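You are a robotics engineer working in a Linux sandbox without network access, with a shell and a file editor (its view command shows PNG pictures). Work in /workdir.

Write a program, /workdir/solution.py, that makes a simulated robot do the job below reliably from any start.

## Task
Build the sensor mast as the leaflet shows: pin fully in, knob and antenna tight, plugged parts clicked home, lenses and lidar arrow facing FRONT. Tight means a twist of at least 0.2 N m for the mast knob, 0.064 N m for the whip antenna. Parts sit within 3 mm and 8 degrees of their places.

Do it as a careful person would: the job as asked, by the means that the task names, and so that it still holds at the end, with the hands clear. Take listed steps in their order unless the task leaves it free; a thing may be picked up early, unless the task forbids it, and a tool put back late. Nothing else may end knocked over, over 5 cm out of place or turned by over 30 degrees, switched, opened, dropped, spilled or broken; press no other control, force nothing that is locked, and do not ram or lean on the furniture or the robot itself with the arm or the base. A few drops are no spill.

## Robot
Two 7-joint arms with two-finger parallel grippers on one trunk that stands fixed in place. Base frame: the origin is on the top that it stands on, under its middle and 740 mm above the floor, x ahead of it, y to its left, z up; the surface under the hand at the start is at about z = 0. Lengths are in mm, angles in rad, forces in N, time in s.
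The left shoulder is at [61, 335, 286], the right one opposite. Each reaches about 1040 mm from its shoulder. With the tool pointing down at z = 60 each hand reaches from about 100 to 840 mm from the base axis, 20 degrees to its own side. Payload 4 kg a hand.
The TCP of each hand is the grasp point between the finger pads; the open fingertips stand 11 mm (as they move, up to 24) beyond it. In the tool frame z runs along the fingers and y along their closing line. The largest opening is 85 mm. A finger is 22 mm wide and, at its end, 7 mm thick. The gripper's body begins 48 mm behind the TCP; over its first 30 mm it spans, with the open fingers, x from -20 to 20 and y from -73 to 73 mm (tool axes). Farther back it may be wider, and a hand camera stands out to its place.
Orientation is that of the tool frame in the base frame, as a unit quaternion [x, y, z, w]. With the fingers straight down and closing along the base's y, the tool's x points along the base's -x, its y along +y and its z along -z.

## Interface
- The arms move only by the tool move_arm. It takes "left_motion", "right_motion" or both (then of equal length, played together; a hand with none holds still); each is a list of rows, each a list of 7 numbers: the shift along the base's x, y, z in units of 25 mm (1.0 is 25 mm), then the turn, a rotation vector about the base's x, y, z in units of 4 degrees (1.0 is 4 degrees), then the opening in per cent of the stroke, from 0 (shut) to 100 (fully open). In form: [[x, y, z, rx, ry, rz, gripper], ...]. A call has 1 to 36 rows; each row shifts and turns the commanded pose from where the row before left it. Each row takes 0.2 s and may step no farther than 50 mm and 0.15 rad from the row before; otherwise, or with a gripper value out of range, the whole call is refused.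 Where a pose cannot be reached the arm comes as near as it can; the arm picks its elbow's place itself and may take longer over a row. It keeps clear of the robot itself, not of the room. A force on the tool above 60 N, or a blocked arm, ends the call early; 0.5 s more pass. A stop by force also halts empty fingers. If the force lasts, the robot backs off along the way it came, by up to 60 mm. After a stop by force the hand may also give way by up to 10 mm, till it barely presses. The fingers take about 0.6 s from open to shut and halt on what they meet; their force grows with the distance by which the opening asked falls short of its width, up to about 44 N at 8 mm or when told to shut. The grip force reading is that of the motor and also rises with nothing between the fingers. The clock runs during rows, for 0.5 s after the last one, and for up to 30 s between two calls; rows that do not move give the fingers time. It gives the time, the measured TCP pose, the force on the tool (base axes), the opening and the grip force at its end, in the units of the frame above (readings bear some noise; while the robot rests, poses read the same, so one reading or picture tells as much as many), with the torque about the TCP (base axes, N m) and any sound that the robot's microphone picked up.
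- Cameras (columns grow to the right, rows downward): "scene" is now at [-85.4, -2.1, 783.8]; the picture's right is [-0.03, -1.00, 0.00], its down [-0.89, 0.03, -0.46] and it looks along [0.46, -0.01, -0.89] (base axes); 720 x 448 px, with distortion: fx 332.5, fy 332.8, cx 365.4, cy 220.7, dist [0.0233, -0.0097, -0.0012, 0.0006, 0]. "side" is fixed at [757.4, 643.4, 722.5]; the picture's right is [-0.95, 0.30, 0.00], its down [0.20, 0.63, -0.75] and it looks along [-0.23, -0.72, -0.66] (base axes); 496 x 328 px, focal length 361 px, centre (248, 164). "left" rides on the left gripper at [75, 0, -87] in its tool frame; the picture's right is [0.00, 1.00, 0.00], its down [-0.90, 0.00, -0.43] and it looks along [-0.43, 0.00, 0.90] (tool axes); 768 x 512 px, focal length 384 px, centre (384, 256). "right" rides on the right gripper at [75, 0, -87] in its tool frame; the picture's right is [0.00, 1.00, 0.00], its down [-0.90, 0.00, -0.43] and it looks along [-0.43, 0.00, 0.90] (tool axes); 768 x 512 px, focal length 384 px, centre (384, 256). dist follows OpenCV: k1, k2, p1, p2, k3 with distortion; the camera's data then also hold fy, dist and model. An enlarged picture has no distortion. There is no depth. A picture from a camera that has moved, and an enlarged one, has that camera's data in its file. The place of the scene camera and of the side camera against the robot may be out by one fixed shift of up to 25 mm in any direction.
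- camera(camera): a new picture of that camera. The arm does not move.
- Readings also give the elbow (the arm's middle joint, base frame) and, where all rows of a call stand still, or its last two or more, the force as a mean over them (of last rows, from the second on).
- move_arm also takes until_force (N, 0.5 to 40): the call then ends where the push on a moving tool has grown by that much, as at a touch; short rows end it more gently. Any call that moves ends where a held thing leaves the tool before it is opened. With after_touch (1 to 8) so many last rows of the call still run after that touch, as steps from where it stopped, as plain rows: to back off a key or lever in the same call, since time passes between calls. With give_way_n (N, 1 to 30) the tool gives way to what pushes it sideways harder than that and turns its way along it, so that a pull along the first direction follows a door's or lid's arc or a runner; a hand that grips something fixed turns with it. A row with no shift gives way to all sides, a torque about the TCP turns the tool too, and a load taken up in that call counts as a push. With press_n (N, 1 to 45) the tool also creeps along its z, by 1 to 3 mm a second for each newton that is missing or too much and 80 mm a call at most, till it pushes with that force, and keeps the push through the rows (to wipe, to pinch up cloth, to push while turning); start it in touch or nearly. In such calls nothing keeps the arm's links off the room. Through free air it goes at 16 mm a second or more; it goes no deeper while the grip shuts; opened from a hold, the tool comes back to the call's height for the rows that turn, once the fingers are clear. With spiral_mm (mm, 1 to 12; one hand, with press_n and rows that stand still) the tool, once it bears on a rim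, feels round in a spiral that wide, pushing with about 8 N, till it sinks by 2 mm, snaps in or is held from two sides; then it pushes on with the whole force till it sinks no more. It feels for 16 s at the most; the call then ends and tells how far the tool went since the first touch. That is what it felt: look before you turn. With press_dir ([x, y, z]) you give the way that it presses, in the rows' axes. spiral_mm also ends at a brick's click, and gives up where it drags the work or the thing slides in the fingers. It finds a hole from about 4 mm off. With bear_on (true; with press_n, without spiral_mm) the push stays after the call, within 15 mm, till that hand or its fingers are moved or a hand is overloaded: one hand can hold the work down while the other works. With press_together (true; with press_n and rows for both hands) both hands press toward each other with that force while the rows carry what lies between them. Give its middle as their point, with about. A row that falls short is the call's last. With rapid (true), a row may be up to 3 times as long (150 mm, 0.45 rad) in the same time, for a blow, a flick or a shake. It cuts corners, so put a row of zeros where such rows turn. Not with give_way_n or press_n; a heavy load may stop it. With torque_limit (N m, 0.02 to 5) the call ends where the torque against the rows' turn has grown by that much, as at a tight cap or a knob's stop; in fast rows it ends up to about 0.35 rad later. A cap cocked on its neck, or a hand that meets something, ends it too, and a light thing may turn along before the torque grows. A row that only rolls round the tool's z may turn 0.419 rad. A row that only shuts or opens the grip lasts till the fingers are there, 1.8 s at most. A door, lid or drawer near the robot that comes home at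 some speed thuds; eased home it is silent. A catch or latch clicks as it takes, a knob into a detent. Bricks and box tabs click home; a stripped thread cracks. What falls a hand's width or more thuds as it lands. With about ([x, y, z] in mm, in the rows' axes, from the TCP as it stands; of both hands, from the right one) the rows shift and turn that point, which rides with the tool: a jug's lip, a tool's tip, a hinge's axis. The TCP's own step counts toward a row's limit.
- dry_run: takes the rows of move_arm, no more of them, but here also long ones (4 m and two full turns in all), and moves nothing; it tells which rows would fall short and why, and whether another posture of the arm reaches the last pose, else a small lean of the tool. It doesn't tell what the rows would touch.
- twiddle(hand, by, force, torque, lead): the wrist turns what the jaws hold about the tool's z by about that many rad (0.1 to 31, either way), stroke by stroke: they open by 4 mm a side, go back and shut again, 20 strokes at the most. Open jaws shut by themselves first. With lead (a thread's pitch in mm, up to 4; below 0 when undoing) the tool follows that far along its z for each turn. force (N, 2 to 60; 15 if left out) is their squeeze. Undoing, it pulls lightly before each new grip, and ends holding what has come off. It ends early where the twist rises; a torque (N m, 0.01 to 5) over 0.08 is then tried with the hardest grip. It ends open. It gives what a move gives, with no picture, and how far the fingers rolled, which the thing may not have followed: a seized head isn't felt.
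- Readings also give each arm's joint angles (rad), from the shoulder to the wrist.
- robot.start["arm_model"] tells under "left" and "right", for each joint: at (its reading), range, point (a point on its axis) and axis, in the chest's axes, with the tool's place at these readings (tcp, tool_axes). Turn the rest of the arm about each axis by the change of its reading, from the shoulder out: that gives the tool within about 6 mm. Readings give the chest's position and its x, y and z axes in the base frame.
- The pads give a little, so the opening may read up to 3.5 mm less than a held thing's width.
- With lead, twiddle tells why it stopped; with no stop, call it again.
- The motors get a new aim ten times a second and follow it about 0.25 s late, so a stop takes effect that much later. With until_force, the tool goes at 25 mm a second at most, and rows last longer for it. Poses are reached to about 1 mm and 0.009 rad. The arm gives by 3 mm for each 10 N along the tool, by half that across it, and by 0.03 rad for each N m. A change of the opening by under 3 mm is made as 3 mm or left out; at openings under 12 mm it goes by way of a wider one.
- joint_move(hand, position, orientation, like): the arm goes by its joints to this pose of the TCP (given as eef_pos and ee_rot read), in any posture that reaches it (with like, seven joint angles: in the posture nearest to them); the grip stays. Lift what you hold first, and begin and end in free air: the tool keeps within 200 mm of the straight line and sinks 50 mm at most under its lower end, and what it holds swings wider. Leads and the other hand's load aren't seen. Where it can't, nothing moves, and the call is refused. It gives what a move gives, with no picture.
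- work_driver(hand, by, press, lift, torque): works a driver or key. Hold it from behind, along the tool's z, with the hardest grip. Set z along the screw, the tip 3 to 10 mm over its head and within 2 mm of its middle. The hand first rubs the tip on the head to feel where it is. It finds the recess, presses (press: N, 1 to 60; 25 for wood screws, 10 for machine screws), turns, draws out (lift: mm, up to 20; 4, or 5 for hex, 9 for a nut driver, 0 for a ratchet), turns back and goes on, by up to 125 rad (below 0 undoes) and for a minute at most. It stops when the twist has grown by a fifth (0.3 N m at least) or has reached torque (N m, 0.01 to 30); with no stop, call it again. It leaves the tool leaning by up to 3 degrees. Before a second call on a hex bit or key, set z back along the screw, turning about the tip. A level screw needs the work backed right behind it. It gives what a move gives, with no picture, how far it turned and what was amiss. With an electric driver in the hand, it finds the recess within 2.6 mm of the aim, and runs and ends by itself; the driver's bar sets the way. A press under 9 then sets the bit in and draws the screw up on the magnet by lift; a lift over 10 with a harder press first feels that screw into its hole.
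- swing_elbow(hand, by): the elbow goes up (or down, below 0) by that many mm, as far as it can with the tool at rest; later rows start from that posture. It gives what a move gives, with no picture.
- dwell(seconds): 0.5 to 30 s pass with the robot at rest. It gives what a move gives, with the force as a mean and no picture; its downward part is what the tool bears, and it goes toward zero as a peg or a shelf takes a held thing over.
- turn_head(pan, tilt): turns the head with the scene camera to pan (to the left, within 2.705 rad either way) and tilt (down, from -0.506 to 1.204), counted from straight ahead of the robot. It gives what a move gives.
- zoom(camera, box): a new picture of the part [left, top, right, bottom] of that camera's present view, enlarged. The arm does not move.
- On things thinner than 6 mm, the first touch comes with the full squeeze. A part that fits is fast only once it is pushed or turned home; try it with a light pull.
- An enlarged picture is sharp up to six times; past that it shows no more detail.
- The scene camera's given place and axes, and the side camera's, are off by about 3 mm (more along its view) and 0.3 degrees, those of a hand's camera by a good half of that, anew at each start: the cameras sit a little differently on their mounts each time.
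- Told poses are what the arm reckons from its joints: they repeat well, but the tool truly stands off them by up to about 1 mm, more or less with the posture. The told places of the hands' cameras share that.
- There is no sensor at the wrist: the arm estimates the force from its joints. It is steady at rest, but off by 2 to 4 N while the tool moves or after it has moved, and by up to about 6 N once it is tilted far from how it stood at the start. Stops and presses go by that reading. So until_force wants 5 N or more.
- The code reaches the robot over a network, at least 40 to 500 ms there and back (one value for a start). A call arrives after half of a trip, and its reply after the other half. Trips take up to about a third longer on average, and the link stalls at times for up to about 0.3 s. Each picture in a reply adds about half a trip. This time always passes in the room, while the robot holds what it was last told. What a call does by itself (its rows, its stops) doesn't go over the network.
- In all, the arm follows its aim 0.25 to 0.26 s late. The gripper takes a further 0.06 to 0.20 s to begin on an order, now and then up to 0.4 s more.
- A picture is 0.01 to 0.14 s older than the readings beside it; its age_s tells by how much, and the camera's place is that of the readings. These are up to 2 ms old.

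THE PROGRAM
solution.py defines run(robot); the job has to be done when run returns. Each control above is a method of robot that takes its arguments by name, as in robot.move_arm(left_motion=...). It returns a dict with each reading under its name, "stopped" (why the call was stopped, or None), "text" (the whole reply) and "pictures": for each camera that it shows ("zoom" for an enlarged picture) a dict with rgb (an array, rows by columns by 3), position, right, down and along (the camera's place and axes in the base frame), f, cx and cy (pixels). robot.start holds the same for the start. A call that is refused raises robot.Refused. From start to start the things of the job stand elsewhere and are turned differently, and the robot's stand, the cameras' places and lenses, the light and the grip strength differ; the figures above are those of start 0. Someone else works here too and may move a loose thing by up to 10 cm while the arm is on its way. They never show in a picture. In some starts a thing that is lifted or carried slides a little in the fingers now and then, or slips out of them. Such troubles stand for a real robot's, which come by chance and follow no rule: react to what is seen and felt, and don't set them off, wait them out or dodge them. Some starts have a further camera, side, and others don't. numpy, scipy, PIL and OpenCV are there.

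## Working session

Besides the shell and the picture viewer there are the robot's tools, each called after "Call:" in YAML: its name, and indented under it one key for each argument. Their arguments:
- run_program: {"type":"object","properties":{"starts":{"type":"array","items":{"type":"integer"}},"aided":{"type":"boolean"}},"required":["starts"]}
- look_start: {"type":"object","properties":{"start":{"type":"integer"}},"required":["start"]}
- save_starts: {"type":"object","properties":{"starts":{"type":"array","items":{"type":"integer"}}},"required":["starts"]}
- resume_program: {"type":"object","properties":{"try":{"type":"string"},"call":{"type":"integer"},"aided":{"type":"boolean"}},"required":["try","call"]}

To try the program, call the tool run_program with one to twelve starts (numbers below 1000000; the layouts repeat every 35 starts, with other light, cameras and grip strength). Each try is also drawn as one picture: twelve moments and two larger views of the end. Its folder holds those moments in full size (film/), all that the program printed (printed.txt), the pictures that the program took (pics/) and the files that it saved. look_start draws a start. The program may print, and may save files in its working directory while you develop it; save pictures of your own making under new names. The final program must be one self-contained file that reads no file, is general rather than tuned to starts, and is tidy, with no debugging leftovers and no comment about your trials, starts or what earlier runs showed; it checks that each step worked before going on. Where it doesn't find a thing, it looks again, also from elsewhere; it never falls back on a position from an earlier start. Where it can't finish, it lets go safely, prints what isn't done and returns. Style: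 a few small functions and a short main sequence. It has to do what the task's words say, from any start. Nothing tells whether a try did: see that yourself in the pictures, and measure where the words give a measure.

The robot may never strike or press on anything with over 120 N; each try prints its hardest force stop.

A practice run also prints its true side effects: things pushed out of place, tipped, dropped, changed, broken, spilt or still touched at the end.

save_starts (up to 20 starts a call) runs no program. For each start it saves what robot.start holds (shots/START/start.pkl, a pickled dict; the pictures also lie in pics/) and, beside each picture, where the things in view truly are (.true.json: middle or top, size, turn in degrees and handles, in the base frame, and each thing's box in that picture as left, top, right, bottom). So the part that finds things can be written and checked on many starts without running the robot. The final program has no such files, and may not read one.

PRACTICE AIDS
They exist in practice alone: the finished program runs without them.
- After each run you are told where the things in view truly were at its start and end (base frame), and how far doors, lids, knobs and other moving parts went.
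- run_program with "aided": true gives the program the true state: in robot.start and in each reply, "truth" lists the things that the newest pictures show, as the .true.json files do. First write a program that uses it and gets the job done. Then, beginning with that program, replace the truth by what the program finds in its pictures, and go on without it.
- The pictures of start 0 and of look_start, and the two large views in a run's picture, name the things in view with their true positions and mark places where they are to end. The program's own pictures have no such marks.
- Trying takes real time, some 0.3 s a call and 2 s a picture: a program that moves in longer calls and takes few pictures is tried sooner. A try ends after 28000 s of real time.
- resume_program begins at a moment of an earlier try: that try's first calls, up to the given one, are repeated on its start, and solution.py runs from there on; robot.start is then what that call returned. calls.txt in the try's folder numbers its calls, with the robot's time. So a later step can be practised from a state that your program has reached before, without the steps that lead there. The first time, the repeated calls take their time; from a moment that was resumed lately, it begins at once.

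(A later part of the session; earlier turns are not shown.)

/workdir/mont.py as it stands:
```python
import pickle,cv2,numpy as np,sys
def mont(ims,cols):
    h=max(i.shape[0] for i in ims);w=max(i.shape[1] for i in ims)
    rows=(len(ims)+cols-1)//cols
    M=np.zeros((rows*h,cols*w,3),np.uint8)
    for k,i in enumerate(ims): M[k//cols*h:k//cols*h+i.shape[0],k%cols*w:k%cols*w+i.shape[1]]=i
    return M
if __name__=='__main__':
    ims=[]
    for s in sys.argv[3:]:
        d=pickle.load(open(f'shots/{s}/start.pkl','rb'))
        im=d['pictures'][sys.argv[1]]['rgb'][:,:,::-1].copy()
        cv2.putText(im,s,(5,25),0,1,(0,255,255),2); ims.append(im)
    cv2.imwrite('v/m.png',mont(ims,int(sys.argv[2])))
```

```bash
cd /workdir && cat src/i_plan.py; grep -c . o1.txt; grep FAIL o1.txt
```

```text
# ------------------------------------------------------------------ choosing grips

# How far the pads reach past a pinch's middle, and what that costs; the last two suit flat sides only.
BITES = {12: 0, 8: 0.15, 5.5: 0.45, 3.5: 1.1, 0: 2.5, -3.5: 4}
PLAY, BACK_OFF, LIFT, HOVER, SAG = 8, 55, 45, 22, 35
REGRIP = 2  # the cost of setting a part down and taking it again


@dataclass
class Move:
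    """How one hand takes a part and where it brings it."""
    cost: float
    hand: Hand = None
    twin: np.ndarray = None  # the turn of the part onto itself that the grip is meant for
    grip: np.ndarray = None  # the tool's pose in the part
    width: float = 0
    approach: np.ndarray = None  # the posture from which the hand closes in
    target: np.ndarray = None  # the part's pose at the end
    arrival: np.ndarray = None  # the posture that holds the part clear of its target
    aside: bool = False  # whether the part is only set down, for another grip


@lru_cache
def grips(kind):
    """All tool poses that hold a part, in its frame, with their widths and costs."""
    tools, widths, costs = [], [], []
    angles = np.arange(0, 360, 10)[:, None]
    slant = np.abs((angles + 45) % 90 - 45) * DEG
    depths = (list(BITES) - 8 * np.sin(slant)) / np.cos(slant)
    for (middle, line, width, *extra), side in itertools.product(kind.pinches, (1, -1)):
        ahead = X if line @ Z else -Z
        start = pose(np.c_[np.cross(side * line, ahead), side * line, ahead], middle)
        some = (start @ turn(Y, angles[:, 0])[:, None] @ shift((depths - tip(width))[..., None] * Z)).reshape(-1, 4, 4)
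        points = carry(some, gripper_points(round(width))[0])
        fouls = kind.shape.distance(points.reshape(-1, 3), 1).reshape(len(some), -1).min(1) < -0.8
        fouls |= np.resize(list(BITES), len(some)) < (-4 if kind.flat_sides else 1)
        tools, widths = tools + list(some), widths + [width] * len(some)
        costs += list(np.where(fouls, np.inf, np.resize(list(BITES.values()), len(some)) + sum(extra)))
    return np.array(tools), np.array(widths), np.array(costs)


def touches(height, easy_lean):
    """Like `grips`, for poses in which the shut fingertips touch the z axis from above, at a height."""
    leans = np.arange(0, 91, 2.5)
    corners = np.outer(np.sign(leans), -5.85 * X) + (tip(0) - 5) * Z
    tools = product(over(0, 0, height + 5), turn(Z, np.arange(0, 360, 15)), turn(Y, 180 + leans) @ shift(-corners))
    return tools, np.zeros(len(tools)), np.resize(np.square(leans / easy_lean), len(tools))


def tightness(tools, widths, way_out, obstacles):
    """The cost of the room that the gripper has at each tool pose, as it comes and as it leaves."""
    room = np.full(len(tools), 30.0)
    for width in np.unique(widths):
        for play, back, out in ((0, 0, 0), (PLAY, 0, 0), (PLAY, 20, 0), (PLAY, BACK_OFF, 0), (0, 0, 0.4), (0, 0, 1)):
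            some = np.flatnonzero((widths == width) & (room > 0.8))
            points, extra = gripper_points(round(width + play))
            for batch in np.array_split(some, len(some) // 1500 + 1) if len(some) else ():
                there = carry(nudge(tools[batch], out * way_out) @ shift(-back * Z), points)
                room[batch] = np.minimum(room[batch], (clearance(obstacles, there, 14) - extra).min(1))
    return np.where(room > 0.8, 2.5 * np.exp(-np.abs(room) / 1.4), np.inf)


def reach(hand, tools, back_off, way_out, obstacles):
    """For each tool pose the cost of its best posture, and that posture backed off and on the way out."""
    costs, stops = np.full(len(tools), np.inf), np.zeros((len(tools), 2, 7))
    angles, which = hand.chain.postures(tools) if len(tools) else ([], [])
    if len(angles):
        cost, others = hand.chain.strain(angles), []
        good = hand.arm_room(obstacles, angles) > 12
        for there in (tools[which] @ shift(-back_off * Z), nudge(tools[which], way_out)):
            other, reached = hand.chain.solve(there, angles, 5)
            good &= reached & (hand.arm_room(obstacles, other) > 12)
            cost, others = np.maximum(cost, hand.chain.strain(other)), others + [other]
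        order = np.flatnonzero(good)[np.argsort(-cost[good])]
        costs[which[order]], stops[which[order]] = cost[order], np.stack(others, 1)[order]
    return costs, stops


class Station:
    """The costs and postures, by hand, of each grip on a part at each of some poses."""

    def __init__(self, bench, part, poses, holds, way_out=LIFT * Z, lean=0.4, back_off=BACK_OFF):
        self.poses, self.way_out, (self.grips, self.widths, costs) = poses, way_out, holds
        tools, obstacles = product(poses, self.grips), bench.obstacles(part)
        tilt = np.arccos(np.clip(-tools[:, 2, 2], -1, 1)) / DEG
        costs = np.where(tilt < 76, np.tile(costs, len(poses)) + lean * (tilt / 45) ** 2, np.inf)
        for bad in bench.shunned:
            costs += 1.5 * np.exp(-np.square((tools - bad) / [0.6, 0.6, 0.6, 40]).sum((1, 2)))
        some = np.isfinite(costs)
        costs[some] += tightness(tools[some], np.tile(self.widths, len(poses))[some], way_out, obstacles)
        some = np.flatnonzero(np.isfinite(costs))
        turned = np.diff(tools[some, :3, :3], axis=0, prepend=0).round(5).any((1, 2))  # bites share a posture
        self.costs, self.stops, spread = {}, {}, np.cumsum(turned) - 1
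        for hand in bench.hands:
            other = bench.other(hand)
            strains, stops = reach(hand, tools[some[turned]], back_off, way_out, obstacles + other.body(other.rest))
            self.costs[hand], self.stops[hand] = costs.copy(), np.zeros((len(costs), 2, 7))
            self.costs[hand][some] += strains[spread]
            self.stops[hand][some] = stops[spread]
            self.costs[hand].shape, self.stops[hand].shape = (len(poses), -1), (len(poses), -1, 2, 7)

    def arrival(self, hand, which, grip):
        tool = nudge(self.poses[which] @ self.grips[grip], self.way_out)
        return hand.chain.solve(tool[None], self.stops[hand][which, grip, 1:])[0][0]


def best_move(part, start, end, onward=0):
    """The cheapest move between two stations; `onward` is what each pose at the end will cost later."""
    best = Move(np.inf)
    for hand in start.costs:
        first, last = start.costs[hand], end.costs[hand] + np.reshape(onward, (-1, 1))
        for grip in np.argsort(first.min(0) + last.min(0))[:40]:
            approach, arrival = start.stops[hand][:, grip, 0, None], end.stops[hand][:, grip, 1]
            costs = (first[:, grip, None] + last[:, grip] + 0.3 * hand.parked
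                     + 0.1 * np.abs(approach - hand.angles).max(2) + 0.2 * np.abs(approach - arrival).max(2))
            a, b = np.unravel_index(np.argmin(costs), costs.shape)
            if costs[a, b] < best.cost:
                best = Move(costs[a, b], hand, part.kind.turns[a], start.grips[grip], start.widths[grip],
                            approach[a, 0], end.poses[b], end.arrival(hand, b, grip))
    return best


def free_rests(bench, part):
    """Poses in which the part can be set down on bare board."""
    points = carry(bench.kit, grid(np.arange(-300, 301, 10), np.arange(-105, 106, 10), 19).reshape(-1, 3))
    room = np.min([clearance(bench.things(part) + [(RESTS, bench.kit)], points + up * Z, 70, False)
                   for up in (0, 45, 90)], 0) - length(points - place(bench.kit @ over(0, 60))) / 15
    first = points[np.argmax(room)]
    second = points[np.argmax(room - 100 * (length(points - first) < 140))]
    shape, soles = part.kind.shape, list(part.kind.soles)
    if np.min(np.dot(soles, part.at[2, :3] @ part.kind.turns[:, :3, :3].T)) > -0.95:
        soles.append(-part.at[2, :3])
    lies = [over(0, 0, BOARD_TOP - 19 + np.max((shape.corners - shape.middle) @ sole))
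            @ pose(Rotation.align_vectors([-Z], [sole])[0].as_matrix()) for sole in soles]
    return product(shift([first, second]), turn(Z, np.arange(0, 360, 45)), np.array(lies), shift(-shape.middle))


def onward_costs(rests, end, twins):
    """For each pose at a rest, the cost of the further moves that bring the part to its seat."""
    later = np.full(len(rests.poses), np.inf)
    for _ in range(3):
        costs = [here + np.minimum(end.costs[hand].min(0), (here + later[:, None]).min(0))
                 for hand, here in rests.costs.items()]
        later = np.repeat(np.min(costs, (0, 2)).reshape(-1, twins).min(1), twins) + REGRIP
    return later


def plan(bench, part, seats):
    """The best move of a part to one of the seats, or to a rest from which it can be gripped better."""
    kind = part.kind
    tools, widths, costs = grips(kind)
    start = Station(bench, part, part.at @ kind.turns, (tools, widths, costs))
    straight = np.where((tools[:, 2, 2] < -0.999) | (kind.pitch == 0), costs, np.inf)
    end = Station(bench, part, product(seats, kind.turns), (tools, widths, straight),
                  seats[0, :3, 2] * (kind.depth + HOVER), lean=0.8)
    move, turns = best_move(part, start, end), kind.turns[::max(kind.twins // 4, 1)]
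    useful = np.isfinite(np.vstack([*start.costs.values(), *end.costs.values()])).any(0)
    for dear, some in ((5.5, useful), (11, True)):
        if move.cost > dear:
            holds = tools, widths, np.where(some, costs, np.inf)
            rests = Station(bench, part, product(free_rests(bench, part), turns), holds)
            detour = best_move(part, start, rests, onward_costs(rests, end, len(turns)))
            if detour.cost < move.cost:
                move, detour.aside = detour, True
    return move


def escapes(bench, part):
    """Level shifts that a part is free to make, those that end with the most room around it first."""
    skin, obstacles = carry(part.at, part.kind.shape.rough.skin) + 2 * Z, bench.obstacles(part)
    headings = turn(Z, np.arange(0, 360, 15))[:, :3, 0]
    funnel = np.vstack([(part.kind.shape.radius + out) * headings + [*part.middle[:2], skin[:, 2].min() + up]
                        for out, up in ((0, 2), (15, 2), (15, 45), (0, 90), (50, 90))])
    steps = np.vstack([30 * headings, 55 * headings])
    free = clearance(obstacles, np.linspace(skin, skin + steps[:, None], 8, axis=1)[:, 1:], 5).min((1, 2)) > -2
    free &= carry(inverse(bench.kit), part.middle + 1.5 * steps)[:, 1] > -150  # clear of the table's edge
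    return steps[free][np.argsort((clearance(obstacles, funnel + steps[:, None]) < 0).mean(1)[free])]


def plan_shove(bench, part):
    """Where the shut fingertips can come down behind a hemmed-in part, and how they push it from there."""
    shape, (tools, widths, costs) = part.kind.shape, touches(0, 40)
    corners = carry(part.at, shape.corners) - part.middle
    for step, depth in itertools.product(escapes(bench, part), (0.6, 0.3)):
        run_up = unit(step) * (13 - np.min(corners @ unit(step)))
        start = shift(part.middle - run_up + depth * corners[:, 2].min() * Z)
        clear = clearance([(shape, part.at)], carry(start @ tools, gripper_points(0)[0]), 5).min(1) > 2
        edge_on, _, ahead = (unit(step) @ tools[:, :3, :3]).T  # fingers that lean over the part would jam it
        holds = tools, widths, np.where(clear, costs + np.abs(edge_on) + 8 * np.maximum(-ahead, 0), np.inf)
        station = Station(bench, part, start[None], holds, step + 7 * unit(step))
        move = best_move(part, station, station)
        if move.cost < 16:
            return move, station.way_out
    raise Trouble("there is no room to grip it")


16
```

```bash
cd /workdir && cat src/c_kit.py; cat o1.txt | cut -c1-200
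```

```text
# ------------------------------------------------------------------ the kit and the gripper
# Each part has its origin where it seats, z up and its front toward -y. The kit's origin lies on
# the table under the middle of the foot.

BOARD_PAINT, MAT, WOOD, BLACK, GREY, WHITE, STEEL, BRASS, YELLOW, ORANGE, RED, GREEN, BLUE, GLASS, PAPER = range(15)
BOARD_TOP, FOOT_TOP, PIN_HEIGHT, SOCKET_TOP, DECK_TOP = 11, 26, 42, 61, 114


def facing(y, z):
    return over(0, y, z) @ turn(X, 90)


def peg(paint, *sizes, at=np.eye(4)):
    return solid(paint, (0, *sizes), (-5.3, *sizes), (-7.5, *np.subtract(sizes, 1)), at=at)


def rails(x, y, half_length, apart):
    return [prism(WOOD, BOARD_TOP, 20, half_length, 4.5, at=over(x, y + side)) for side in (-apart, apart)]


MAST_STAND = over(-135, -100, BOARD_TOP)
BOARD = Shape([prism(BOARD_PAINT, 0, BOARD_TOP, 359, 159, 12, at=over(0, -5))], spacing=24)
LABEL = Shape([prism(WHITE, 0, BOARD_TOP, 55, 10, at=over(0, -152))], spacing=24)
RESTS = Shape([rail for x in (-310, -225, 225, 310) for rail in rails(x, -100, 15, 9.5)]
              + rails(190, -15, 15, 10.5) + rails(290, 85, 15, 12.5) + rails(175, 80, 23, 10.5)
              + [prism(WOOD, BOARD_TOP, 29, 4.5, 45, at=over(x, 78)) for x in (-298, -178)]
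              + [prism(STEEL, BOARD_TOP, 20, 3, at=over(x, y)) for x, y in ((290, -10), (-135, -35))]
              + [prism(WOOD, BOARD_TOP, 29, 16, 4, at=over(120, -75)),
                 prism(WOOD, BOARD_TOP, 19, 15, 4, at=over(120, -116)),
                 prism(WOOD, 0, 10, 22, 22, at=MAST_STAND)], spacing=6)
FOOT = Shape([prism(GREY, 13.5, FOOT_TOP, 69.8, 59.8, 11.5), prism(GREY, FOOT_TOP, SOCKET_TOP, 18.9, 18.9),
              prism(WHITE, FOOT_TOP, FOOT_TOP + 0.1, 18.2, 7.2, at=over(36, -34))],
             [mouth(over(0, 0, SOCKET_TOP), 14.6, 14.6), mouth(over(0, 0, SOCKET_TOP - 1.8), 12.7, 12.7),
              mouth(facing(-18.9, PIN_HEIGHT), 5)], 4)
FOOT_ON_BOARD = Shape(FOOT.solids + [prism(BOARD_PAINT, 10, BOARD_TOP, 100, 95)], spacing=7)
LEAFLET = Shape([prism(PAPER, 2, 303, 210, 2, at=over(0, -95) @ turn(X, -30)), prism(PAPER, 0, 4, 150, 95),
                 *[(PAPER, ConvexHull([[x + side, y, z] for side in (-2, 2) for y, z in ((-90, 0), (90, 0), (20, 190))]))
                   for x in (-110, 110)]], spacing=20)
LEAFLET_SHADE = Shape([prism(PAPER, 0, 30, 235, 150, at=over(0, 50))], spacing=90)
MAST_HOLE = facing(-12.3, 16)
MAST = Shape([solid(STEEL, (0, 11.4, 11.4), (1.5, 12.3, 12.3), (80, 12.3, 12.3)),
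              solid(STEEL, (80, 3.8), (108.5, 3.8), (110, 3))],
             [mouth(turn(Z, side) @ MAST_HOLE, 4.5) for side in (0, 180)], 3.5)
PIN = Shape([solid(RED, (0, 7.5), (0.9, 8.4), (19.1, 8.4), (20, 7.5)), prism(STEEL, 20, 20.2, 3.9),
             solid(STEEL, (0, 2.7), (-41, 2.7), (-43, 1.5))], spacing=2)
DECK = Shape([prism(WHITE, -4, 0, 106, 60, 12.5, at=over(0, 14)), prism(WHITE, 0, 12, 15.8),
              prism(GREY, -18, -4, 18, 18), prism(BRASS, 0, 2, 6, at=over(88, 54)),
              prism(STEEL, 2, 11.5, 2.6, at=over(88, 54))],
             [mouth(over(x, y, -0.7), *sizes) for x, y, *sizes in (
                 (-82, -27, 10.2, 4.1), (82, -27, 10.2, 4.1), (-40, -29, 5.2, 4.1), (40, -29, 5.2, 4.1),
                 (-74, 42, 7.2, 7.2), (52, 30, 5.1), (-14, 47, 4.1), (14, 47, 2.7))]
             + [mouth(over(0, 0, 11.7), 4.2)], 6)
KNOB = Shape([prism(BRASS, 0, 11, 8.5), prism(BLUE, 11, 24, 14.6)], [mouth(over(0, 0, 23), 4.2)], 2.2)
ANTENNA = Shape([prism(BRASS, 0, 12.5, 8.2), solid(BLACK, (12.5, 8.3), (36, 8.3), (41.6, 4.1)),
                 solid(BLACK, (41.6, 4.1), (69.8, 3.5), (72.3, 2))])
LIDAR = Shape([prism(GREY, 0, 15.2, 23.9), prism(BLACK, 15.2, 36, 22.4), solid(GREY, (36, 23.5), (40.6, 23.5), (42, 17)),
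               peg(STEEL, 4, at=over(-14, 0)), peg(STEEL, 2.5, at=over(14, 0)),
               (WHITE, ConvexHull([[x, y, z] for x, y in ((-9, 4), (9, 4), (0, -17)) for z in (42, 42.1)]))],
              spacing=3.2)
BEACON = Shape([peg(BLACK, 4.8), prism(BLACK, 0, 12, 11.3),
                solid(ORANGE, (12, 10.9), (31, 10.9), (36.6, 8.9), (40, 4.9))], spacing=2.2)
RECEIVER = Shape([peg(BLACK, 7, 7), prism(GREEN, 0, 14, 21, 21, 8.4), prism(GREEN, 14, 18, 17, 17, 8.3)], spacing=3)
LAMP = Shape([peg(BLACK, 5, 4), prism(YELLOW, 0, 28, 10.9, 9.9, 3), prism(STEEL, 0, 5.2, 9.2, at=facing(-9.9, 16))],
             spacing=2.2)
CAMERA = Shape([peg(BLACK, 10, 4), prism(BLACK, 0, 34, 18, 13, 4), prism(BLACK, 0, 13, 10, at=facing(-13, 18)),
                prism(STEEL, 7.7, 9.5, 10.7, at=facing(-13, 18)), prism(GLASS, 13, 13.1, 7.8, at=facing(-13, 18))],
               spacing=2.8)


@dataclass(eq=False)
class Kind:
    """A kind of part: how it is spotted, gripped, set down and fitted."""
    name: str
    shape: Shape
    marks: tuple  # the paints by which it is spotted
    blot: float  # the radius of the patch that they show
    twins: int  # how many turns about its z look the same and fit the same
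    pinches: list  # middle, closing line, width and any extra cost of each place where it can be held
    soles: tuple  # the sides on which it may be set down
    heights: tuple = (25,)  # about how far over the table its patch may lie
    depth: float = 7.5  # how far it goes into its seat
    pitch: float = 0  # of its thread
    torque: float = 0  # with which it is tightened
    run_down: float = 0  # about how many rad it takes to screw it on
    clicks: bool = False
    flat_sides: bool = False

    @cached_property
    def heart(self):
        return self.shape.skin[np.isin(self.shape.paints, self.marks)].mean(0)

    @cached_property
    def turns(self):
        return turn(Z, np.arange(self.twins) * 360 / self.twins)


def all_round(z, width, crosswise=0):
    """Pinches all round a part; closing along its x costs `crosswise`."""
    return [(z * Z, line, width, crosswise * line[0] ** 2) for line in turn(Z, np.arange(0, 180, 15))[:, :3, 0]]


ROUND = 24
KINDS = {kind.name: kind for kind in (
    Kind("deck", DECK, (WHITE,), 58, 1, all_round(6.5, 32, 8), (-Z,), depth=40),  # best closed along its rails
    Kind("pin", PIN, (RED,), 9, ROUND, [(15 * Z, X, 17), (21 * Z, X, 17)], (Y,), depth=43),
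    Kind("knob", KNOB, (BLUE,), 13, ROUND, [(17 * Z, X, 29)], (-Z, Y),
         depth=10, pitch=1.25, torque=0.32, run_down=38),
    Kind("beacon", BEACON, (ORANGE,), 12, ROUND, [(20 * Z, X, 22)], (Y,), clicks=True),
    Kind("receiver", RECEIVER, (GREEN,), 20, 4, [(8 * Z, X, 42), (5.3 * Z, Z, 25.5, 1)],
         (-Z, Y), clicks=True, flat_sides=True),
    Kind("lamp", LAMP, (YELLOW,), 12, 1, [(17 * Z, X, 22), (17 * Z - 2.5 * Y, Y, 25), (10.3 * Z, Z, 35.5)],
         (Y, X, -X), clicks=True, flat_sides=True),
    Kind("lidar", LIDAR, (GREY, WHITE), 24, 1, all_round(17, 48), (-Z, Y), heights=(50,)),
    Kind("camera", CAMERA, (BLACK,), 17, 1, [(19 * Z, X, 36), (19.5 * Z - 6.5 * Y, Y, 39), (13.3 * Z, Z, 41.5)],
         (-Z, Y, X, -X), heights=(35,), clicks=True, flat_sides=True),
    Kind("antenna", ANTENNA, (BLACK,), 8, ROUND, [(25 * Z, X, 16.5)], (-Z, Y), (18, 42),
         depth=9.5, pitch=1, torque=0.12, run_down=19),
    Kind("mast", MAST, (STEEL,), 12, 2, [(66 * Z, X, 25), (66 * Z, Y, 25)], (-Z, X, Y), (32, 93), 35))}

PIN_SEAT = facing(-19.2, PIN_HEIGHT)
# The leaflet's steps in their order: the part, what takes it, and its seat there.
STEPS = [("mast", "foot", over(0, 0, FOOT_TOP)), ("pin", "foot", PIN_SEAT), ("deck", "foot", over(0, 0, DECK_TOP)),
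         ("knob", "deck", over(0, 0, 12)), ("antenna", "deck", over(88, 54, 2)), ("lidar", "deck", over(0, 47)),
         ("beacon", "deck", over(52, 30)), ("receiver", "deck", over(-74, 42)),
         ("lamp", "deck", over(-40, -29)), ("lamp", "deck", over(40, -29)),
         ("camera", "deck", over(-82, -27)), ("camera", "deck", over(82, -27))]

FULL_OPENING = 85.2
TRUNK = Shape([prism(GREY, 0, 345, 55, at=over(60, y)) for y in (-330, 330)]
              + [prism(GREY, 0, 140, 54), prism(GREY, 60, 850, 75, 45, at=over(-90, 0))], spacing=80)
TRUNK_SHADE = Shape([prism(GREY, 0, 200, 80, at=over(60, y)) for y in (-330, 330)], spacing=90)
MOUNT = pose(np.transpose([[0, 1, 0], [-0.9028, 0, -0.4301], [-0.4301, 0, 0.9028]]), [75, 0, -87.2])
PALM = Shape([solid(BLACK, (-49, 20, 22), (-80, 20, 42), (-100, 20, 40)), prism(BLACK, -170, -100, 39),
              prism(BLACK, -120, -83, 13, 17, at=over(-43, 0)), prism(BLACK, -115, -82, 28, 13, at=over(69, 0)),
              prism(BLACK, -170, -135, 22, 46, at=over(57, 0))], spacing=14)


def tip(opening):
    """How far the fingertips stand beyond the TCP."""
    return np.sqrt(57 ** 2 - (opening / 2 - 5.5) ** 2) - 32.3


def pads(opening):
    outline = [*ring(0, 10.85, 18.65, 5)[:10, :2], (-10.85, -18.65), (10.85, -18.65)]
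    return [(BLACK, ConvexHull([[x, side * (opening / 2 + y), z + tip(opening) - 18.6] for x, z in outline
                                for y in layer])) for side in (-1, 1) for layer in ((0, 1.4), (1.4, 6.5))]


@lru_cache(64)
def fingers(opening):
    """The pads, their backs and the links that carry them."""
    y, z = opening / 2, tip(opening)
    plates = ((8, [(y + 6, z - 6), (y + 13.5, z - 8), (y + 13.5, z - 40), (y + 6, z - 40)]),
              (14, [(y + 2, z - 38), (y + 30, z - 44), (64 + y / 7, -62 - y * 0.65), (30, -85), (y + 2, z - 50)]),
              (19.5, [(y * 0.7, z - 58), (y * 0.7 + 16, z - 58), (22, -83), (5, -83)]))
    return Shape(pads(opening) + [(BLACK, ConvexHull([[x, side * a, b] for x in (-half, half) for a, b in outline]))
                                  for half, outline in plates for side in (-1, 1)], spacing=11)


250 L13 deck z11 [ -4. 132.] up [0. 0. 1.] 1 2s
251 L3 beacon z11 [244. 141.] up [0. 0. 1.] 0 5s
252 L29 beacon z114 [ 40. -16.] up [0. 0. 1.] 0 4s
253 L20 knob z11 [-70. -75.] up [-1.  -0.1  0. ] *8 0 4s
254 L10 lidar z11 [108.  76.] up [0. 0. 1.] 1 2s
255 L6 lamp z11 [143. -20.] up [0. 0. 1.] 2 1s
256 L15 lamp z11 [-43.  93.] up [-0.4 -0.6  0.7] *7 2 6s
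257 L26 lamp z11 [-174.   -5.] up [-0.6 -0.8  0. ] *7 4 8s
258 L17 antenna z11 [128.  23.] up [0. 0. 1.] *3 0 11s
259 L7 receiver z11 [236.  74.] up [-0.  0. -1.] *9 4 21s
260 L33 camera z11 [146.   8.] up [-0.  0. -1.] *9 *7 3 146s
261 L16 antenna z11 [131.  44.] up [0. 0. 1.] *4 1 21s
262 L26 camera z114 [-87. -10.] up [ 0.  -0.6  0.8] *3 1 33s
263 L29 antenna z11 [267. -31.] up [-0.  0. -1.] *13 *7 1 80s
264 L4 antenna z11 [235.  20.] up [0. 0. 1.] 0 6s
265 L26 knob z11 [-98.   7.] up [ 0.1 -0.9  0.5] drag[-18. -32.]t47 drag[-10.  36.]t47 *6 1 82s
```

```bash
cd /workdir && cat t7.py; cat t16.py; cat dev_wrap.py; ls; ls tries 2>/dev/null | tail -15
```

```text
# cost breakdown of recorded plans: t7.py RUN index...
from lib import *
import lib,replay
tl=lambda T:round(np.arccos(np.clip(-T[2,2],-1,1))/DEG)
def state(d,i):
    d=glob.glob('runs/'+d)[0]; S=pickle.load(open((glob.glob(d+'/plans.pkl')+[d+'/re/plans.pkl'])[0],'rb'))
    b=Bench(replay.Replay(d)); b.kit,b.leaflet,P,k,a,rd=S[i]; b.hands[0].readings.update(rd)
    b.foot.at=P[0][1]; b.parts=[Part(KINDS[n],at) for n,at,_ in P[1:]]
    for p,(_,_,h) in zip(b.parts,P[1:]): p.host=h and b.part(h)
    return b,b.parts[k],a
def why(b,p,m,out):
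    if m.hand is None: return print('  none')
    g,w,c=grips(p.kind); i=np.argmin(np.abs(g-m.grip).sum((1,2))); A,B=p.at@m.twin@m.grip,m.target@m.grip; ob=b.obstacles(p); W=np.array([m.width])
    print(f'  {m.hand.name} {m.cost:.1f} w{m.width} bite {c[i]} tilt {tl(A)}/{tl(B)} tight {tightness(A[None],W,LIFT*Z,ob)[0]:.1f}/{tightness(B[None],W,out,ob)[0]:.1f} strain',m.hand.chain.strain(np.array([m.approach,m.arrival])),'toolz in part',m.grip[:3,2])
if __name__=='__main__':
  for i in sys.argv[2:]:
    b,p,a=state(sys.argv[1],int(i)); seats=a[0]; bm=best_move; print(p.kind.name,place(inverse(b.kit)@shift(p.middle)),'up in part',p.at[2,:3])
    def spy(part,s,e,*a):
        m=bm(part,s,e,*a); why(b,p,m,seats[0,:3,2]*(p.kind.depth+HOVER) if not a else LIFT*Z)
        if not a:
          for nm,st in(('start',s),('end',e)):
            for h in b.hands:
                c=st.costs[h].min(0); o=[j for j in np.argsort(c) if np.isfinite(c[j])]; seen=set(); t=[]
                for j in o:
                    k=(st.widths[j],*np.round(st.grips[j][:3,2],1))
                    if k not in seen: seen.add(k); t.append(f'w{k[0]}({k[1]:.1f},{k[2]:.1f},{k[3]:.1f}){c[j]:.1f}'.replace('0.','.').replace('-.0','0').replace('.0,','0,'))
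                print('    ',nm,h.name,len(t),*t[:7])
        return m
    lib.best_move=spy; plan(b,p,*a)
# offline: planner on random drop poses. t16.py seed count
from t5 import *
rng=np.random.default_rng(int(sys.argv[1]))
def stable(shape):
    out=[]
    for L in shape.lies:
        c=carry(L,shape.corners); foot=c[c[:,2]<.6,:2]; g=carry(L,shape.skin.mean(0)[None])[0,:2]
        pts=np.vstack([foot+d for d in([1,0],[-1,0],[0,1],[0,-1])]); H=ConvexHull(pts).equations
        if (H[:,:2]@g+H[:,2]).max()<0: out.append(L)
    return np.array(out)
def case(seed):
    rng=np.random.default_rng(seed); s=int(rng.integers(35)); k=int(rng.integers(12)); b=bench_of(s)
    for name,host,seat in STEPS[:k]: p=b.loose(name)[0]; p.host=b.part(host); p.at=p.host.at@seat
    name,host,seat=STEPS[k]; p=b.loose(name)[0]; H=b.part(host); L=stable(p.kind.shape); ob=b.obstacles(p); src=p.middle if p.at is not None else place(b.kit)
    cls=np.round(L[:,2,2],1); l=L[rng.choice(np.flatnonzero(cls==rng.choice(np.unique(cls))))]
    while True:
        xy=src+rng.random()*(place(H.at@seat)-src)+rng.normal(size=3)*35; T=over(*xy[:2])@turn(Z,rng.random()*360)@l
        if place(inverse(b.kit)@T)[1]<-175: continue
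        for z in(0,BOARD_TOP,FOOT_TOP,DECK_TOP)[::int(rng.choice([1,-1]))]:
            pts=carry(shift(z*Z)@T,np.vstack([p.kind.shape.skin,p.kind.shape.corners])); low=pts[pts[:,2]<z+.6]
            if clearance(ob,pts).min()>-.3 and clearance(ob,low).max()<1: p.at=shift(z*Z)@T; return s,b,p,H.at@np.array([x for o,_,x in STEPS[k:] if o==name]),z
if __name__=='__main__':
  for seed in (range(int(sys.argv[1]),int(sys.argv[1])+int(sys.argv[2])) if len(sys.argv)==3 else map(int,sys.argv[1:])):
    s,b,p,seats,z=case(seed); out=[f'{seed} L{s} {p.kind.name} z{z} {place(inverse(b.kit)@shift(p.middle))[:2].round()} up {p.at[2,:3].round(1)}']; t0=time.time()
    for n in range(6):
        m=plan(b,p,seats)
        if n==5: out.append('FAIL'); break
        if m.hand is None:
            try: m,st=plan_shove(b,p)
            except Trouble: out.append('FAIL'); break
            out.append(f'drag{(st@b.kit[:3,:3])[:2].round()}t{np.arccos(-m.grip[2,2])/DEG:.0f}'); p.at=shift(st)@p.at; continue
        out.append(f'{"*"*m.aside}{m.cost:.0f}'); p.at=m.target
        if not m.aside: break
    print(*out,f'{time.time()-t0:.0f}s',flush=True)


# ---- DEV WRAPPER (not in final)
import pickle as _pk, time as _tm, traceback as _tb, builtins as _bi, zlib as _zl, os as _os
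_run=run; _LOG=[]; _IMS=[]; _B=[None]; _ST=[]
_NAMES={'square mast':'mast','lock pin':'pin','sensor deck':'deck','mast knob':'knob','whip antenna':'antenna','mast lidar':'lidar','status beacon':'beacon','position receiver':'receiver','head lamp':'lamp','mast camera':'camera'}
def _f(a,n=1): return '['+' '.join(f'{x:.{n}f}' for x in np.ravel(a))+']'
def _log(*a): _LOG.append(' '.join(map(str,a)))
def print(*a): _log('PRINT',*a)
class _Rec:
    def __init__(s,r): s.r=r; s.start=r.start; s.Refused=r.Refused; s.calls=[]; s.n=0; s.seen={}
    def __getattr__(s,name):
        def call(**k):
            s.n+=1
            try: rep=getattr(s.r,name)(**k)
            except s.r.Refused as e: s.calls.append((name,k,str(e))); _log(f'#{s.n} {name} REFUSED',e); raise
            s.calls.append((name,k,{**rep,'pictures':{c:{**p,'rgb':None} for c,p in (rep.get('pictures') or {}).items()}}))
            h=k.get('hand') or ('left' if 'left_motion' in k else 'right' if 'right_motion' in k else None)
            if h:
                rows=np.array(k.get(h+'_motion',[[0]*7])); o={a:(b if not isinstance(b,list) else _f(b)) for a,b in k.items() if a not in('hand','position','orientation','like',h+'_motion')}
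                ex={a.replace(h+'_mean force','M'):b for a,b in rep.items() if a not in s.start and a!='truth' and 'allow' not in a and not a.startswith('stopped') and ('mean force' not in a or h in a)}
                _log(f"  #{s.n} t{rep['time']:.0f} {h[0]} {name[:5]}",_f(rows[:,:3].sum(0)*25) if name=='move_arm' else '',o or '','p',_f(rep[h+'_eef_pos']),'F',_f(rep[h+'_ft_force'],0),'w',rep[h+'_grip_width'],(rep['stopped'] or '').split('; the comm')[0].replace('the force on the tool changed by as much as was asked','touch')[:150],ex or '')
            for t in rep.get('truth') or []:
                c=np.array(t['centre']); old=s.seen.setdefault(t['name'],[])
                if not old or length(np.array(old)-c).min()>6:
                    if len(old)>=1+('lamp' in t['name'] or 'camera' in t['name']) and h and min(length(c-rep[x+'_eef_pos']) for x in('left','right'))>70: _log('    TRUTH',t['name'],_f(c,0),t.get('yaw'),t.get('tilt'))
                    if h: old.append(c)
            return rep
        return call
def _draw(shape,at,v,t,size=220):
    im=(255*(v.rgb[:,:,::-1]/255)**.7).astype('u1').copy()
    p,_=shape.edges_seen(place(inverse(at)@v.camera)); p=carry(at,p); px=v.project(p[v.sees(p)]) if len(p) else []
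    if len(px)<3: px=np.array([[0,0],[768,512.]])
    c=(px.min(0)+px.max(0))/2; r=(px.max(0)-px.min(0)).max()*.62; k=size/2/r
    im=cv2.warpAffine(cv2.GaussianBlur(im,(0,0),max(.1,.4/k)),np.array([[k,0,size/2-k*c[0]],[0,k,size/2-k*c[1]]]),(size,size))
    for x,y in (px-c)*k+size/2: cv2.circle(im,(int(round(x)),int(round(y))),0,(255,0,255),-1)
    cv2.putText(im,t,(3,12),0,.4,(0,0,0),3); cv2.putText(im,t,(3,12),0,.4,(0,255,255),1); _IMS.append(cv2.imencode('.jpg',im,[1,92])[1])
import sys as _sys
def _name(shape): return next((k for k,v in globals().items() if v is shape),'?').lower()
def _wrapfit(f):
    def g(shape,at,views,*a,**k):
        out=f(shape,at,views,*a,**k); who=_sys._getframe(1).f_code.co_name
        if who not in('best_fit','<listcomp>','<genexpr>','recognise','calibrate','locate'):
            sh=getattr(shape,'shape',shape); a0=np.array(at).reshape(-1,4,4)[0]; m=np.mean(out[1]); d=gap(a0,out[0]); R=k.get('axes',np.eye(3))
            _log(f'   fit{len(_IMS)} {who} {_name(sh)} m{m:.2f} n{np.size(out[1])} d',_f(d[:3]@R),_f(d[3:]@R/DEG),'mid',_f(place(out[0]@shift(sh.middle))),'tilt',_f(np.arccos(np.clip(out[0][2,2],-1,1))/DEG,0))
            for v in views[:2]: _draw(sh,out[0],v,f'{len(_IMS)} {who[:7]} {_name(sh)} {m:.2f}')
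        return out
    return g
fit,best_fit,recognise=map(_wrapfit,(fit,best_fit,recognise))
_plan=plan
def plan(bench,part,*a,**k):
    _ST.append((bench.kit,bench.leaflet,[(p.kind.name,p.at,p.host and p.host.kind.name) for p in (bench.foot,*bench.parts)],bench.parts.index(part),a,{x:y for x,y in bench.hands[0].readings.items() if x not in('pictures','text','truth')}))
    t=_tm.process_time(); m=_plan(bench,part,*a,**k); _B[0]=bench
    tl=lambda T:round(np.arccos(np.clip(-T[2,2],-1,1))/DEG)
    _log(f'PLAN {part.kind.name} cost {m.cost:.1f}',*((m.hand.name,'ASIDE'*m.aside,'w',m.width,'tilts',tl(part.at@m.twin@m.grip),tl(m.target@m.grip),'tip',_f(place(m.grip@shift(tip(m.width)*Z)),0)) if m.hand else ()),f'cpu {_tm.process_time()-t:.1f}'); return m
_stock=take_stock
def take_stock(bench,views,*a):
    _stock(bench,views,*a); _log('STOCK',len(views),*[p.kind.name+(_f(p.middle,0) if p.at is not None else ' NONE') for p in bench.loose()])
def run(robot):
    r=_Rec(robot)
    try: _run(r)
    except Exception as e: _log('CRASH',repr(e),'\n'+''.join(_tb.format_tb(e.__traceback__)[-4:]))
    open('log.txt','w').write('\n'.join(_LOG)+'\n'); _pk.dump(_IMS,open('ims.pkl','wb')); _pk.dump(_ST,open('plans.pkl','wb'))
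    if type(robot).__name__!='Replay': _pk.dump((robot.start,r.calls),open('rec.pkl','wb'))
ba.py
ba0.py
ba2.py
base.py
build.sh
chk.py
crop.py
ctx.sh
dev_basic.py
dev_collect.py
dev_drag.py
dev_wrap.py
dims.py
e1.py
e2.py
e3.py
ed.py
exp_base.py
exp_deck.py
g1.out
g2.out
grab.py
grabl.py
grabr.py
im.py
jm.npy
lg.py
lib.py
mont.py
mz.py
o1.txt
o2.txt
pics
pin.py
pinv.py
rect.py
replay.py
runs
shots
solution.py
src
src_017
src_022
src_023
src_026
st.py
start0
summ.py
t.py
t1.py
t10.py
t11.py
t12.py
t13.py
t14.py
t15.py
t16.py
t17.py
t18.py
t19.py
t2.py
t20.py
t21.py
t22.py
t23.py
t24.py
t25.py
t26.py
t27.py
t28.py
t3.py
t4.py
t5.py
t6.py
t7.py
t8.py
t9.py
tr.py
v
views.py
```

```bash
cd /workdir; ps aux | grep -c "t16" ; ps aux | grep t16 | head -3; ls runs | tail -12; d=$(ls -d runs/026_start70*); grep -nE "PLAN|PRINT|STOCK|TRUTH" $d/log.txt | cut -c1-170 | sed -n 1,60p
```

```text
2
026_start59
026_start70
026_start71
026_start73
026_start74
026_start75
026_start77
026_start78
026_start79
026_start80
026_start82
026_start83
18:STOCK 4 deck[417 -338 31] pin[589 19 30] knob[529 -235 25] beacon[627 158 19] receiver[555 133 25] lamp[637 -376 23] lamp[594 273 11] lidar[428 42 36] camera[627 -447 
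25:PLAN mast cost 0.3 right  w 25 tilts 0 0 tip [0 0 54] cpu 1.2
51:PLAN pin cost 2.6 right  w 17 tilts 12 10 tip [0 4 20] cpu 3.6
73:PLAN deck cost 1.3 right  w 32 tilts 10 10 tip [1 -0 2] cpu 1.9
82:    TRUTH sensor deck [430 -310 30] 89.0 0
83:PRINT deck: it slipped out of the fingers
92:STOCK 4 knob[530 -237 21] beacon[629 158 19] receiver[556 132 24] lamp[595 274 11] lamp[641 -381 11] lidar[428 43 31] camera[627 -450 22] camera[425 307 18] antenna[50
98:PLAN deck cost 1.2 right  w 32 tilts 0 0 tip [0 0 1] cpu 1.7
125:PLAN knob cost 1.0 right  w 29 tilts 0 0 tip [0 0 9] cpu 1.6
159:PLAN antenna cost 0.3 left  w 16.5 tilts 0 0 tip [0 0 13] cpu 3.4
168:    TRUTH whip antenna [457 13 20] -28.0 90
169:PRINT antenna: it slipped out of the fingers
179:STOCK 4 beacon[630 159 17] receiver[557 133 23] lamp[638 -378 23] lamp[587 274 41] lidar[431 41 30] camera[625 -448 26] camera[426 306 20] antenna[458 3 27]
184:PLAN antenna cost inf cpu 8.7
208:STOCK 4 beacon[630 157 20] receiver[557 131 24] lamp[638 -378 23] lamp[595 272 13] lidar[431 38 29] camera[625 -448 26] camera[426 306 18] antenna NONE
219:STOCK 10 beacon[629 159 20] receiver[557 132 24] lamp[638 -377 22] lamp[595 273 12] lidar[430 37 27] camera[626 -448 26] camera[427 299 18] antenna[459 -5 12]
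225:PLAN antenna cost inf cpu 9.4
239:PLAN antenna cost inf cpu 9.4
262:STOCK 4 beacon[630 159 17] receiver[556 133 23] lamp[638 -377 20] lamp[595 275 11] lidar[431 41 26] camera[626 -448 22] camera[426 309 16] antenna NONE
273:STOCK 10 beacon[629 159 20] receiver[557 133 23] lamp[638 -378 20] lamp[595 274 12] lidar[430 40 29] camera[626 -448 22] camera[426 309 17] antenna NONE
282:STOCK 4 beacon[630 159 20] receiver[557 133 24] lamp[638 -378 20] lamp[596 275 11] lidar[430 39 29] camera[627 -449 20] camera[426 303 22] antenna[437 -12 19]
293:STOCK 10 beacon[629 159 20] receiver[557 133 23] lamp[638 -378 20] lamp[595 274 12] lidar[429 37 26] camera[627 -448 22] camera[427 300 18] antenna[438 -10 21]
299:PLAN antenna cost inf cpu 9.9
300:PRINT antenna: there is no room to grip it
309:STOCK 4 beacon[629 159 20] receiver[557 134 24] lamp[638 -377 20] lamp[596 275 12] lidar[430 40 29] camera[627 -448 20] camera[426 303 22] antenna[438 -9 23]
314:PLAN antenna cost inf cpu 9.4
315:PRINT antenna: there is no room to grip it
324:STOCK 4 beacon[629 159 20] receiver[557 134 27] lamp[638 -377 23] lamp[596 275 12] lidar[429 41 32] camera[627 -452 31] camera[419 291 39] antenna[438 -14 15]
330:PLAN antenna cost inf cpu 9.4
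344:PLAN antenna cost inf cpu 9.8
358:PLAN antenna cost inf cpu 9.2
372:PLAN antenna cost inf cpu 9.3
385:PLAN antenna cost inf cpu 9.0
398:PLAN antenna cost inf cpu 9.5
411:PLAN antenna cost inf cpu 9.0
425:PLAN antenna cost inf cpu 9.3
432:PRINT antenna: no grip leads to its seat
444:STOCK 4 beacon[631 158 16] receiver[557 133 24] lamp[638 -378 22] lamp NONE lidar[426 42 31] camera[626 -448 25] camera[426 305 21] antenna[420 -5 19]
455:STOCK 10 beacon[629 159 19] receiver[557 133 23] lamp[638 -378 22] lamp[595 274 12] lidar[426 40 27] camera[626 -448 25] camera[427 307 19] antenna[420 -5 19]
460:PLAN antenna cost inf cpu 9.3
472:PLAN antenna cost inf cpu 9.1
483:PLAN antenna cost inf cpu 9.3
484:PRINT antenna: there is no room to grip it
494:STOCK 4 beacon[631 160 15] receiver[557 134 22] lamp[639 -377 20] lamp[599 278 3] lidar[428 43 23] camera[626 -448 22] camera[426 306 8] antenna NONE
505:STOCK 10 beacon[629 159 19] receiver[557 134 23] lamp[638 -378 20] lamp[595 275 11] lidar[426 43 31] camera[627 -448 22] camera[425 309 16] antenna[441 2 2]
512:PLAN antenna cost inf cpu 9.0
513:PRINT antenna: there is no room to grip it
514:PRINT Not finished: gave up on the antenna. Still loose: ['beacon', 'receiver', 'lamp', 'lamp', 'lidar', 'camera', 'camera', 'antenna']
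```

```bash
cd /workdir && cat tr.py; cat im.py; cat o1.txt | tail -5
```

```text
# tr.py RUN a b name1,name2 : truth per call
import sys,pickle,glob
st,calls=pickle.load(open(glob.glob(f'runs/{sys.argv[1]}')[0]+'/rec.pkl','rb')); last={}
for i,(n,k,r) in enumerate(calls,1):
    if int(sys.argv[2])<=i<=int(sys.argv[3]) and isinstance(r,dict):
        o=[]
        for j,t in enumerate(r.get('truth') or []):
            if any(x in t['name'] for x in sys.argv[4].split(',')):
                s=f"{t['name'].split()[-1]} {[int(x) for x in t['centre']]} y{t.get('yaw',0):.0f} t{t.get('tilt',0):.0f}"
                if s not in last: o.append(s); last[s]=1
        if o or r.get('heard'): print(i,n,*o,r.get('heard') or '')
# im.py RUN 'range(..)' [cols] -> v/m.png of fit overlays
import sys,pickle,cv2,glob
from mont import mont
I=pickle.load(open((glob.glob(f'runs/{sys.argv[1]}'))[0]+'/ims.pkl','rb')); cv2.imwrite('v/m.png',mont([cv2.imdecode(I[i],1) for i in eval(sys.argv[2]) if i<len(I)],int(sys.argv[3]) if len(sys.argv)>3 else 6))
273 L4 deck z11 [-60. -66.] up [1. 0. 0.] 9 14s
274 L18 camera z11 [234. -35.] up [-0.  0. -1.] *12 *7 5 39s
275 L7 camera z0 [396. -78.] up [0. 0. 1.] 1 1s
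276 L22 lamp z11 [169.  28.] up [1. 0. 0.] 4 1s
277 L3 beacon z11 [141.  33.] up [0. 0. 1.] 1 3s
```

```bash
cd /workdir && pkill -f t16.py; export OMP_NUM_THREADS=1; python tr.py 026_start70 155 496 antenna | cut -c1-100 | awk 'NR%2==1' | head -40; d=runs/026_start70; sed -n 180,240p $d/log.txt | grep -v joint | cut -c1-190
```

```text
155 zoom antenna [505, 190, 47] y90 t0 
160 joint_move antenna [457, 13, 20] y-28 t90 thud
221 move_arm antenna [437, -15, 20] y-26 t90 
235 move_arm antenna [438, -13, 19] y-39 t98 
325 move_arm antenna [446, -11, 19] y-36 t98 
339 move_arm antenna [435, -4, 20] y152 t90 
351 move_arm antenna [449, -6, 19] y-28 t90 
364 move_arm antenna [433, -1, 19] y149 t91 
375 move_arm antenna [443, 0, 19] y-22 t90 
387 move_arm antenna [453, -1, 19] y-27 t90 
399 move_arm antenna [437, -9, 20] y-25 t90 
413 move_arm antenna [421, -5, 20] y137 t90 
448 move_arm antenna [432, -6, 19] y-30 t91 
458 move_arm antenna [445, 17, 19] y-51 t91 
   fit71 settle antenna m0.52 n372 d [-0.1 -0.1 -0.0] [-0.0 0.0 0.1] mid [456.8 12.8 19.0] tilt [90]
   fit73 inspect antenna m0.52 n1 d [23.3 76.6 -5.5] [-121.4 40.8 116.8] mid [456.8 12.8 19.0] tilt [90]
PLAN antenna cost inf cpu 8.7
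  #175 t554 l move_ [0.0 0.0 0.0]  p [379.6 569.7 430.2] F [3 1 -1] w 0.0  {'M': [2.54, 0.87, -0.58]}
  #179 t569 l move_ [-39.0 -22.5 -31.5] {'until_force': 9} p [492.9 62.6 37.7] F [2 -2 2] w 0.0  
  #180 t571 l move_ [-31.0 -53.7 0.0] {'until_force': 9} p [483.7 46.9 38.4] F [-1 -3 2] w 0.0 stopped in row 8 (left hand): touch 
  #181 t574 l move_ [40.7 25.1 31.4]  p [525.1 71.7 67.9] F [1 -4 4] w 0.0  
   fit75 settle antenna m0.23 n252 d [-0.5 -0.0 0.0] [-0.0 0.0 -0.0] mid [447.1 -14.5 22.8] tilt [90]
   fit77 inspect antenna m0.23 n1 d [14.5 21.8 3.8] [46.2 101.7 3.8] mid [447.1 -14.5 22.8] tilt [90]
   fit79 find_leaflet leaflet m0.90 n1 d [0.3 -0.5 0.3] [-0.0 0.0 0.0] mid [195.0 -12.5 133.1] tilt [0]
   fit81 find_again board m0.91 n1 d [0.1 0.0 0.0] [-0.0 -0.0 0.0] mid [499.3 -101.4 5.7] tilt [0]
   fit83 find_again deck m0.78 n1 d [0.1 -0.2 0.3] [-0.0 0.0 -0.0] mid [480.8 -102.1 110.6] tilt [0]
STOCK 4 beacon[630 157 20] receiver[557 131 24] lamp[638 -378 23] lamp[595 272 13] lidar[431 38 29] camera[625 -448 26] camera[426 306 18] antenna NONE
   fit85 find_leaflet leaflet m0.84 n1 d [0.2 0.3 0.3] [-0.0 0.0 0.0] mid [195.2 -12.2 133.4] tilt [0]
   fit87 find_again board m0.90 n1 d [0.3 0.3 0.1] [-0.0 -0.0 -0.0] mid [499.7 -101.1 5.8] tilt [0]
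   fit89 find_again deck m0.78 n1 d [0.1 1.0 -0.0] [-0.0 0.0 -0.0] mid [480.9 -101.1 110.5] tilt [0]
STOCK 10 beacon[629 159 20] receiver[557 132 24] lamp[638 -377 22] lamp[595 273 12] lidar[430 37 27] camera[626 -448 26] camera[427 299 18] antenna[459 -5 12]
   fit91 settle antenna m0.54 n227 d [0.0 -0.0 -0.1] [0.0 -0.0 -0.1] mid [452.5 -0.6 18.6] tilt [90]
   fit93 inspect antenna m0.54 n1 d [-4.1 69.7 1.7] [53.9 7.9 126.2] mid [452.5 -0.6 18.6] tilt [90]
PLAN antenna cost inf cpu 9.4
  #217 t680 l move_ [0.0 0.0 0.0]  p [458.6 32.9 155.0] F [3 1 -0] w 0.0  {'M': [2.91, 1.04, -0.33]}
  #220 t689 l move_ [-36.5 -21.1 -35.4] {'until_force': 9} p [497.7 40.4 35.6] F [0 -2 4] w 0.0  
  #221 t692 l move_ [-26.2 -26.2 0.0] {'until_force': 9} p [478.9 21.1 37.2] F [0 -2 4] w 0.0 stopped in row 12 (left hand): touch 
  #222 t694 l move_ [38.6 23.1 35.4]  p [517.6 45.0 70.9] F [-1 -2 3] w 0.0  
   fit95 settle antenna m0.60 n314 d [-0.0 0.0 -0.1] [-0.0 0.0 0.0] mid [436.9 -14.7 18.4] tilt [90]
   fit97 inspect antenna m0.60 n1 d [5.2 7.4 -0.2] [19.7 40.3 0.8] mid [436.9 -14.7 18.4] tilt [90]
PLAN antenna cost inf cpu 9.4
  #230 t722 l move_ [0.0 0.0 0.0]  p [456.5 67.9 133.4] F [1 -3 2] w 0.0  {'M': [1.04, -3.24, 1.84]}
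```

```bash
cd /workdir && export OMP_NUM_THREADS=1; python t7.py 026_start70 6 9 14 19 2>&1 | cut -c1-220; ls runs/026_start70/pics | sed -n 60,75p
```

```text
antenna [114.15  37.61  18.81] up in part [ 0.05 -1.    0.  ]
  none
     start right 0
     start left 0
     end right 1 w16.5(0,0,-1.0).0
     end left 1 w16.5(0,0,-1.0).0
  none
  none
antenna [89.73 56.46 18.23] up in part [ 0.41  0.91 -0.02]
  none
     start right 0
     start left 0
     end right 1 w16.5(0,0,-1.0).0
     end left 1 w16.5(0,0,-1.0).0
  none
  none
antenna [96.45 48.26 20.19] up in part [-0.99  0.14  0.  ]
  none
     start right 0
     start left 0
     end right 1 w16.5(0,0,-1.0).0
     end left 1 w16.5(0,0,-1.0).0
  none
  none
antenna [95.67 74.05 19.73] up in part [-0.13 -0.99 -0.  ]
  none
     start right 0
     start left 0
     end right 1 w16.5(0,0,-1.0).0
     end left 1 w16.5(0,0,-1.0).0
  none
  none
091_zoom.png
095_zoom.json
095_zoom.png
103_right.json
103_right.png
105_right.json
105_right.png
107_right.json
107_right.png
111_left.json
111_left.png
115_zoom.json
115_zoom.png
117_zoom.json
117_zoom.png
121_zoom.json
```

```bash
cd /workdir && ls runs/026_start70/pics | grep png | awk -F_ '$1>=165 && $1<=230' | tr '\n' ' '; cat mont.py
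```

```text
172_right.png 173_zoom.png 183_zoom.png 185_zoom.png 188_zoom.png 195_left.png 198_left.png 202_right.png 204_right.png 206_zoom.png 208_zoom.png 220_zoom.png 224_zoom.png 226_left.png 228_left.png import pickle,cv2,numpy as np,sys
def mont(ims,cols):
    h=max(i.shape[0] for i in ims);w=max(i.shape[1] for i in ims)
    rows=(len(ims)+cols-1)//cols
    M=np.zeros((rows*h,cols*w,3),np.uint8)
    for k,i in enumerate(ims): M[k//cols*h:k//cols*h+i.shape[0],k%cols*w:k%cols*w+i.shape[1]]=i
    return M
if __name__=='__main__':
    ims=[]
    for s in sys.argv[3:]:
        d=pickle.load(open(f'shots/{s}/start.pkl','rb'))
        im=d['pictures'][sys.argv[1]]['rgb'][:,:,::-1].copy()
        cv2.putText(im,s,(5,25),0,1,(0,255,255),2); ims.append(im)
    cv2.imwrite('v/m.png',mont(ims,int(sys.argv[2])))
```

```bash
cd /workdir && python -c "
import cv2
from mont import mont
p='runs/026_start70/pics/'
cv2.imwrite('v/m.png',mont([cv2.resize(cv2.imread(p+n+'.png'),(640,427)) for n in ('183_zoom','195_left','206_zoom','208_zoom')],2))"
```

```text
(no output)
```

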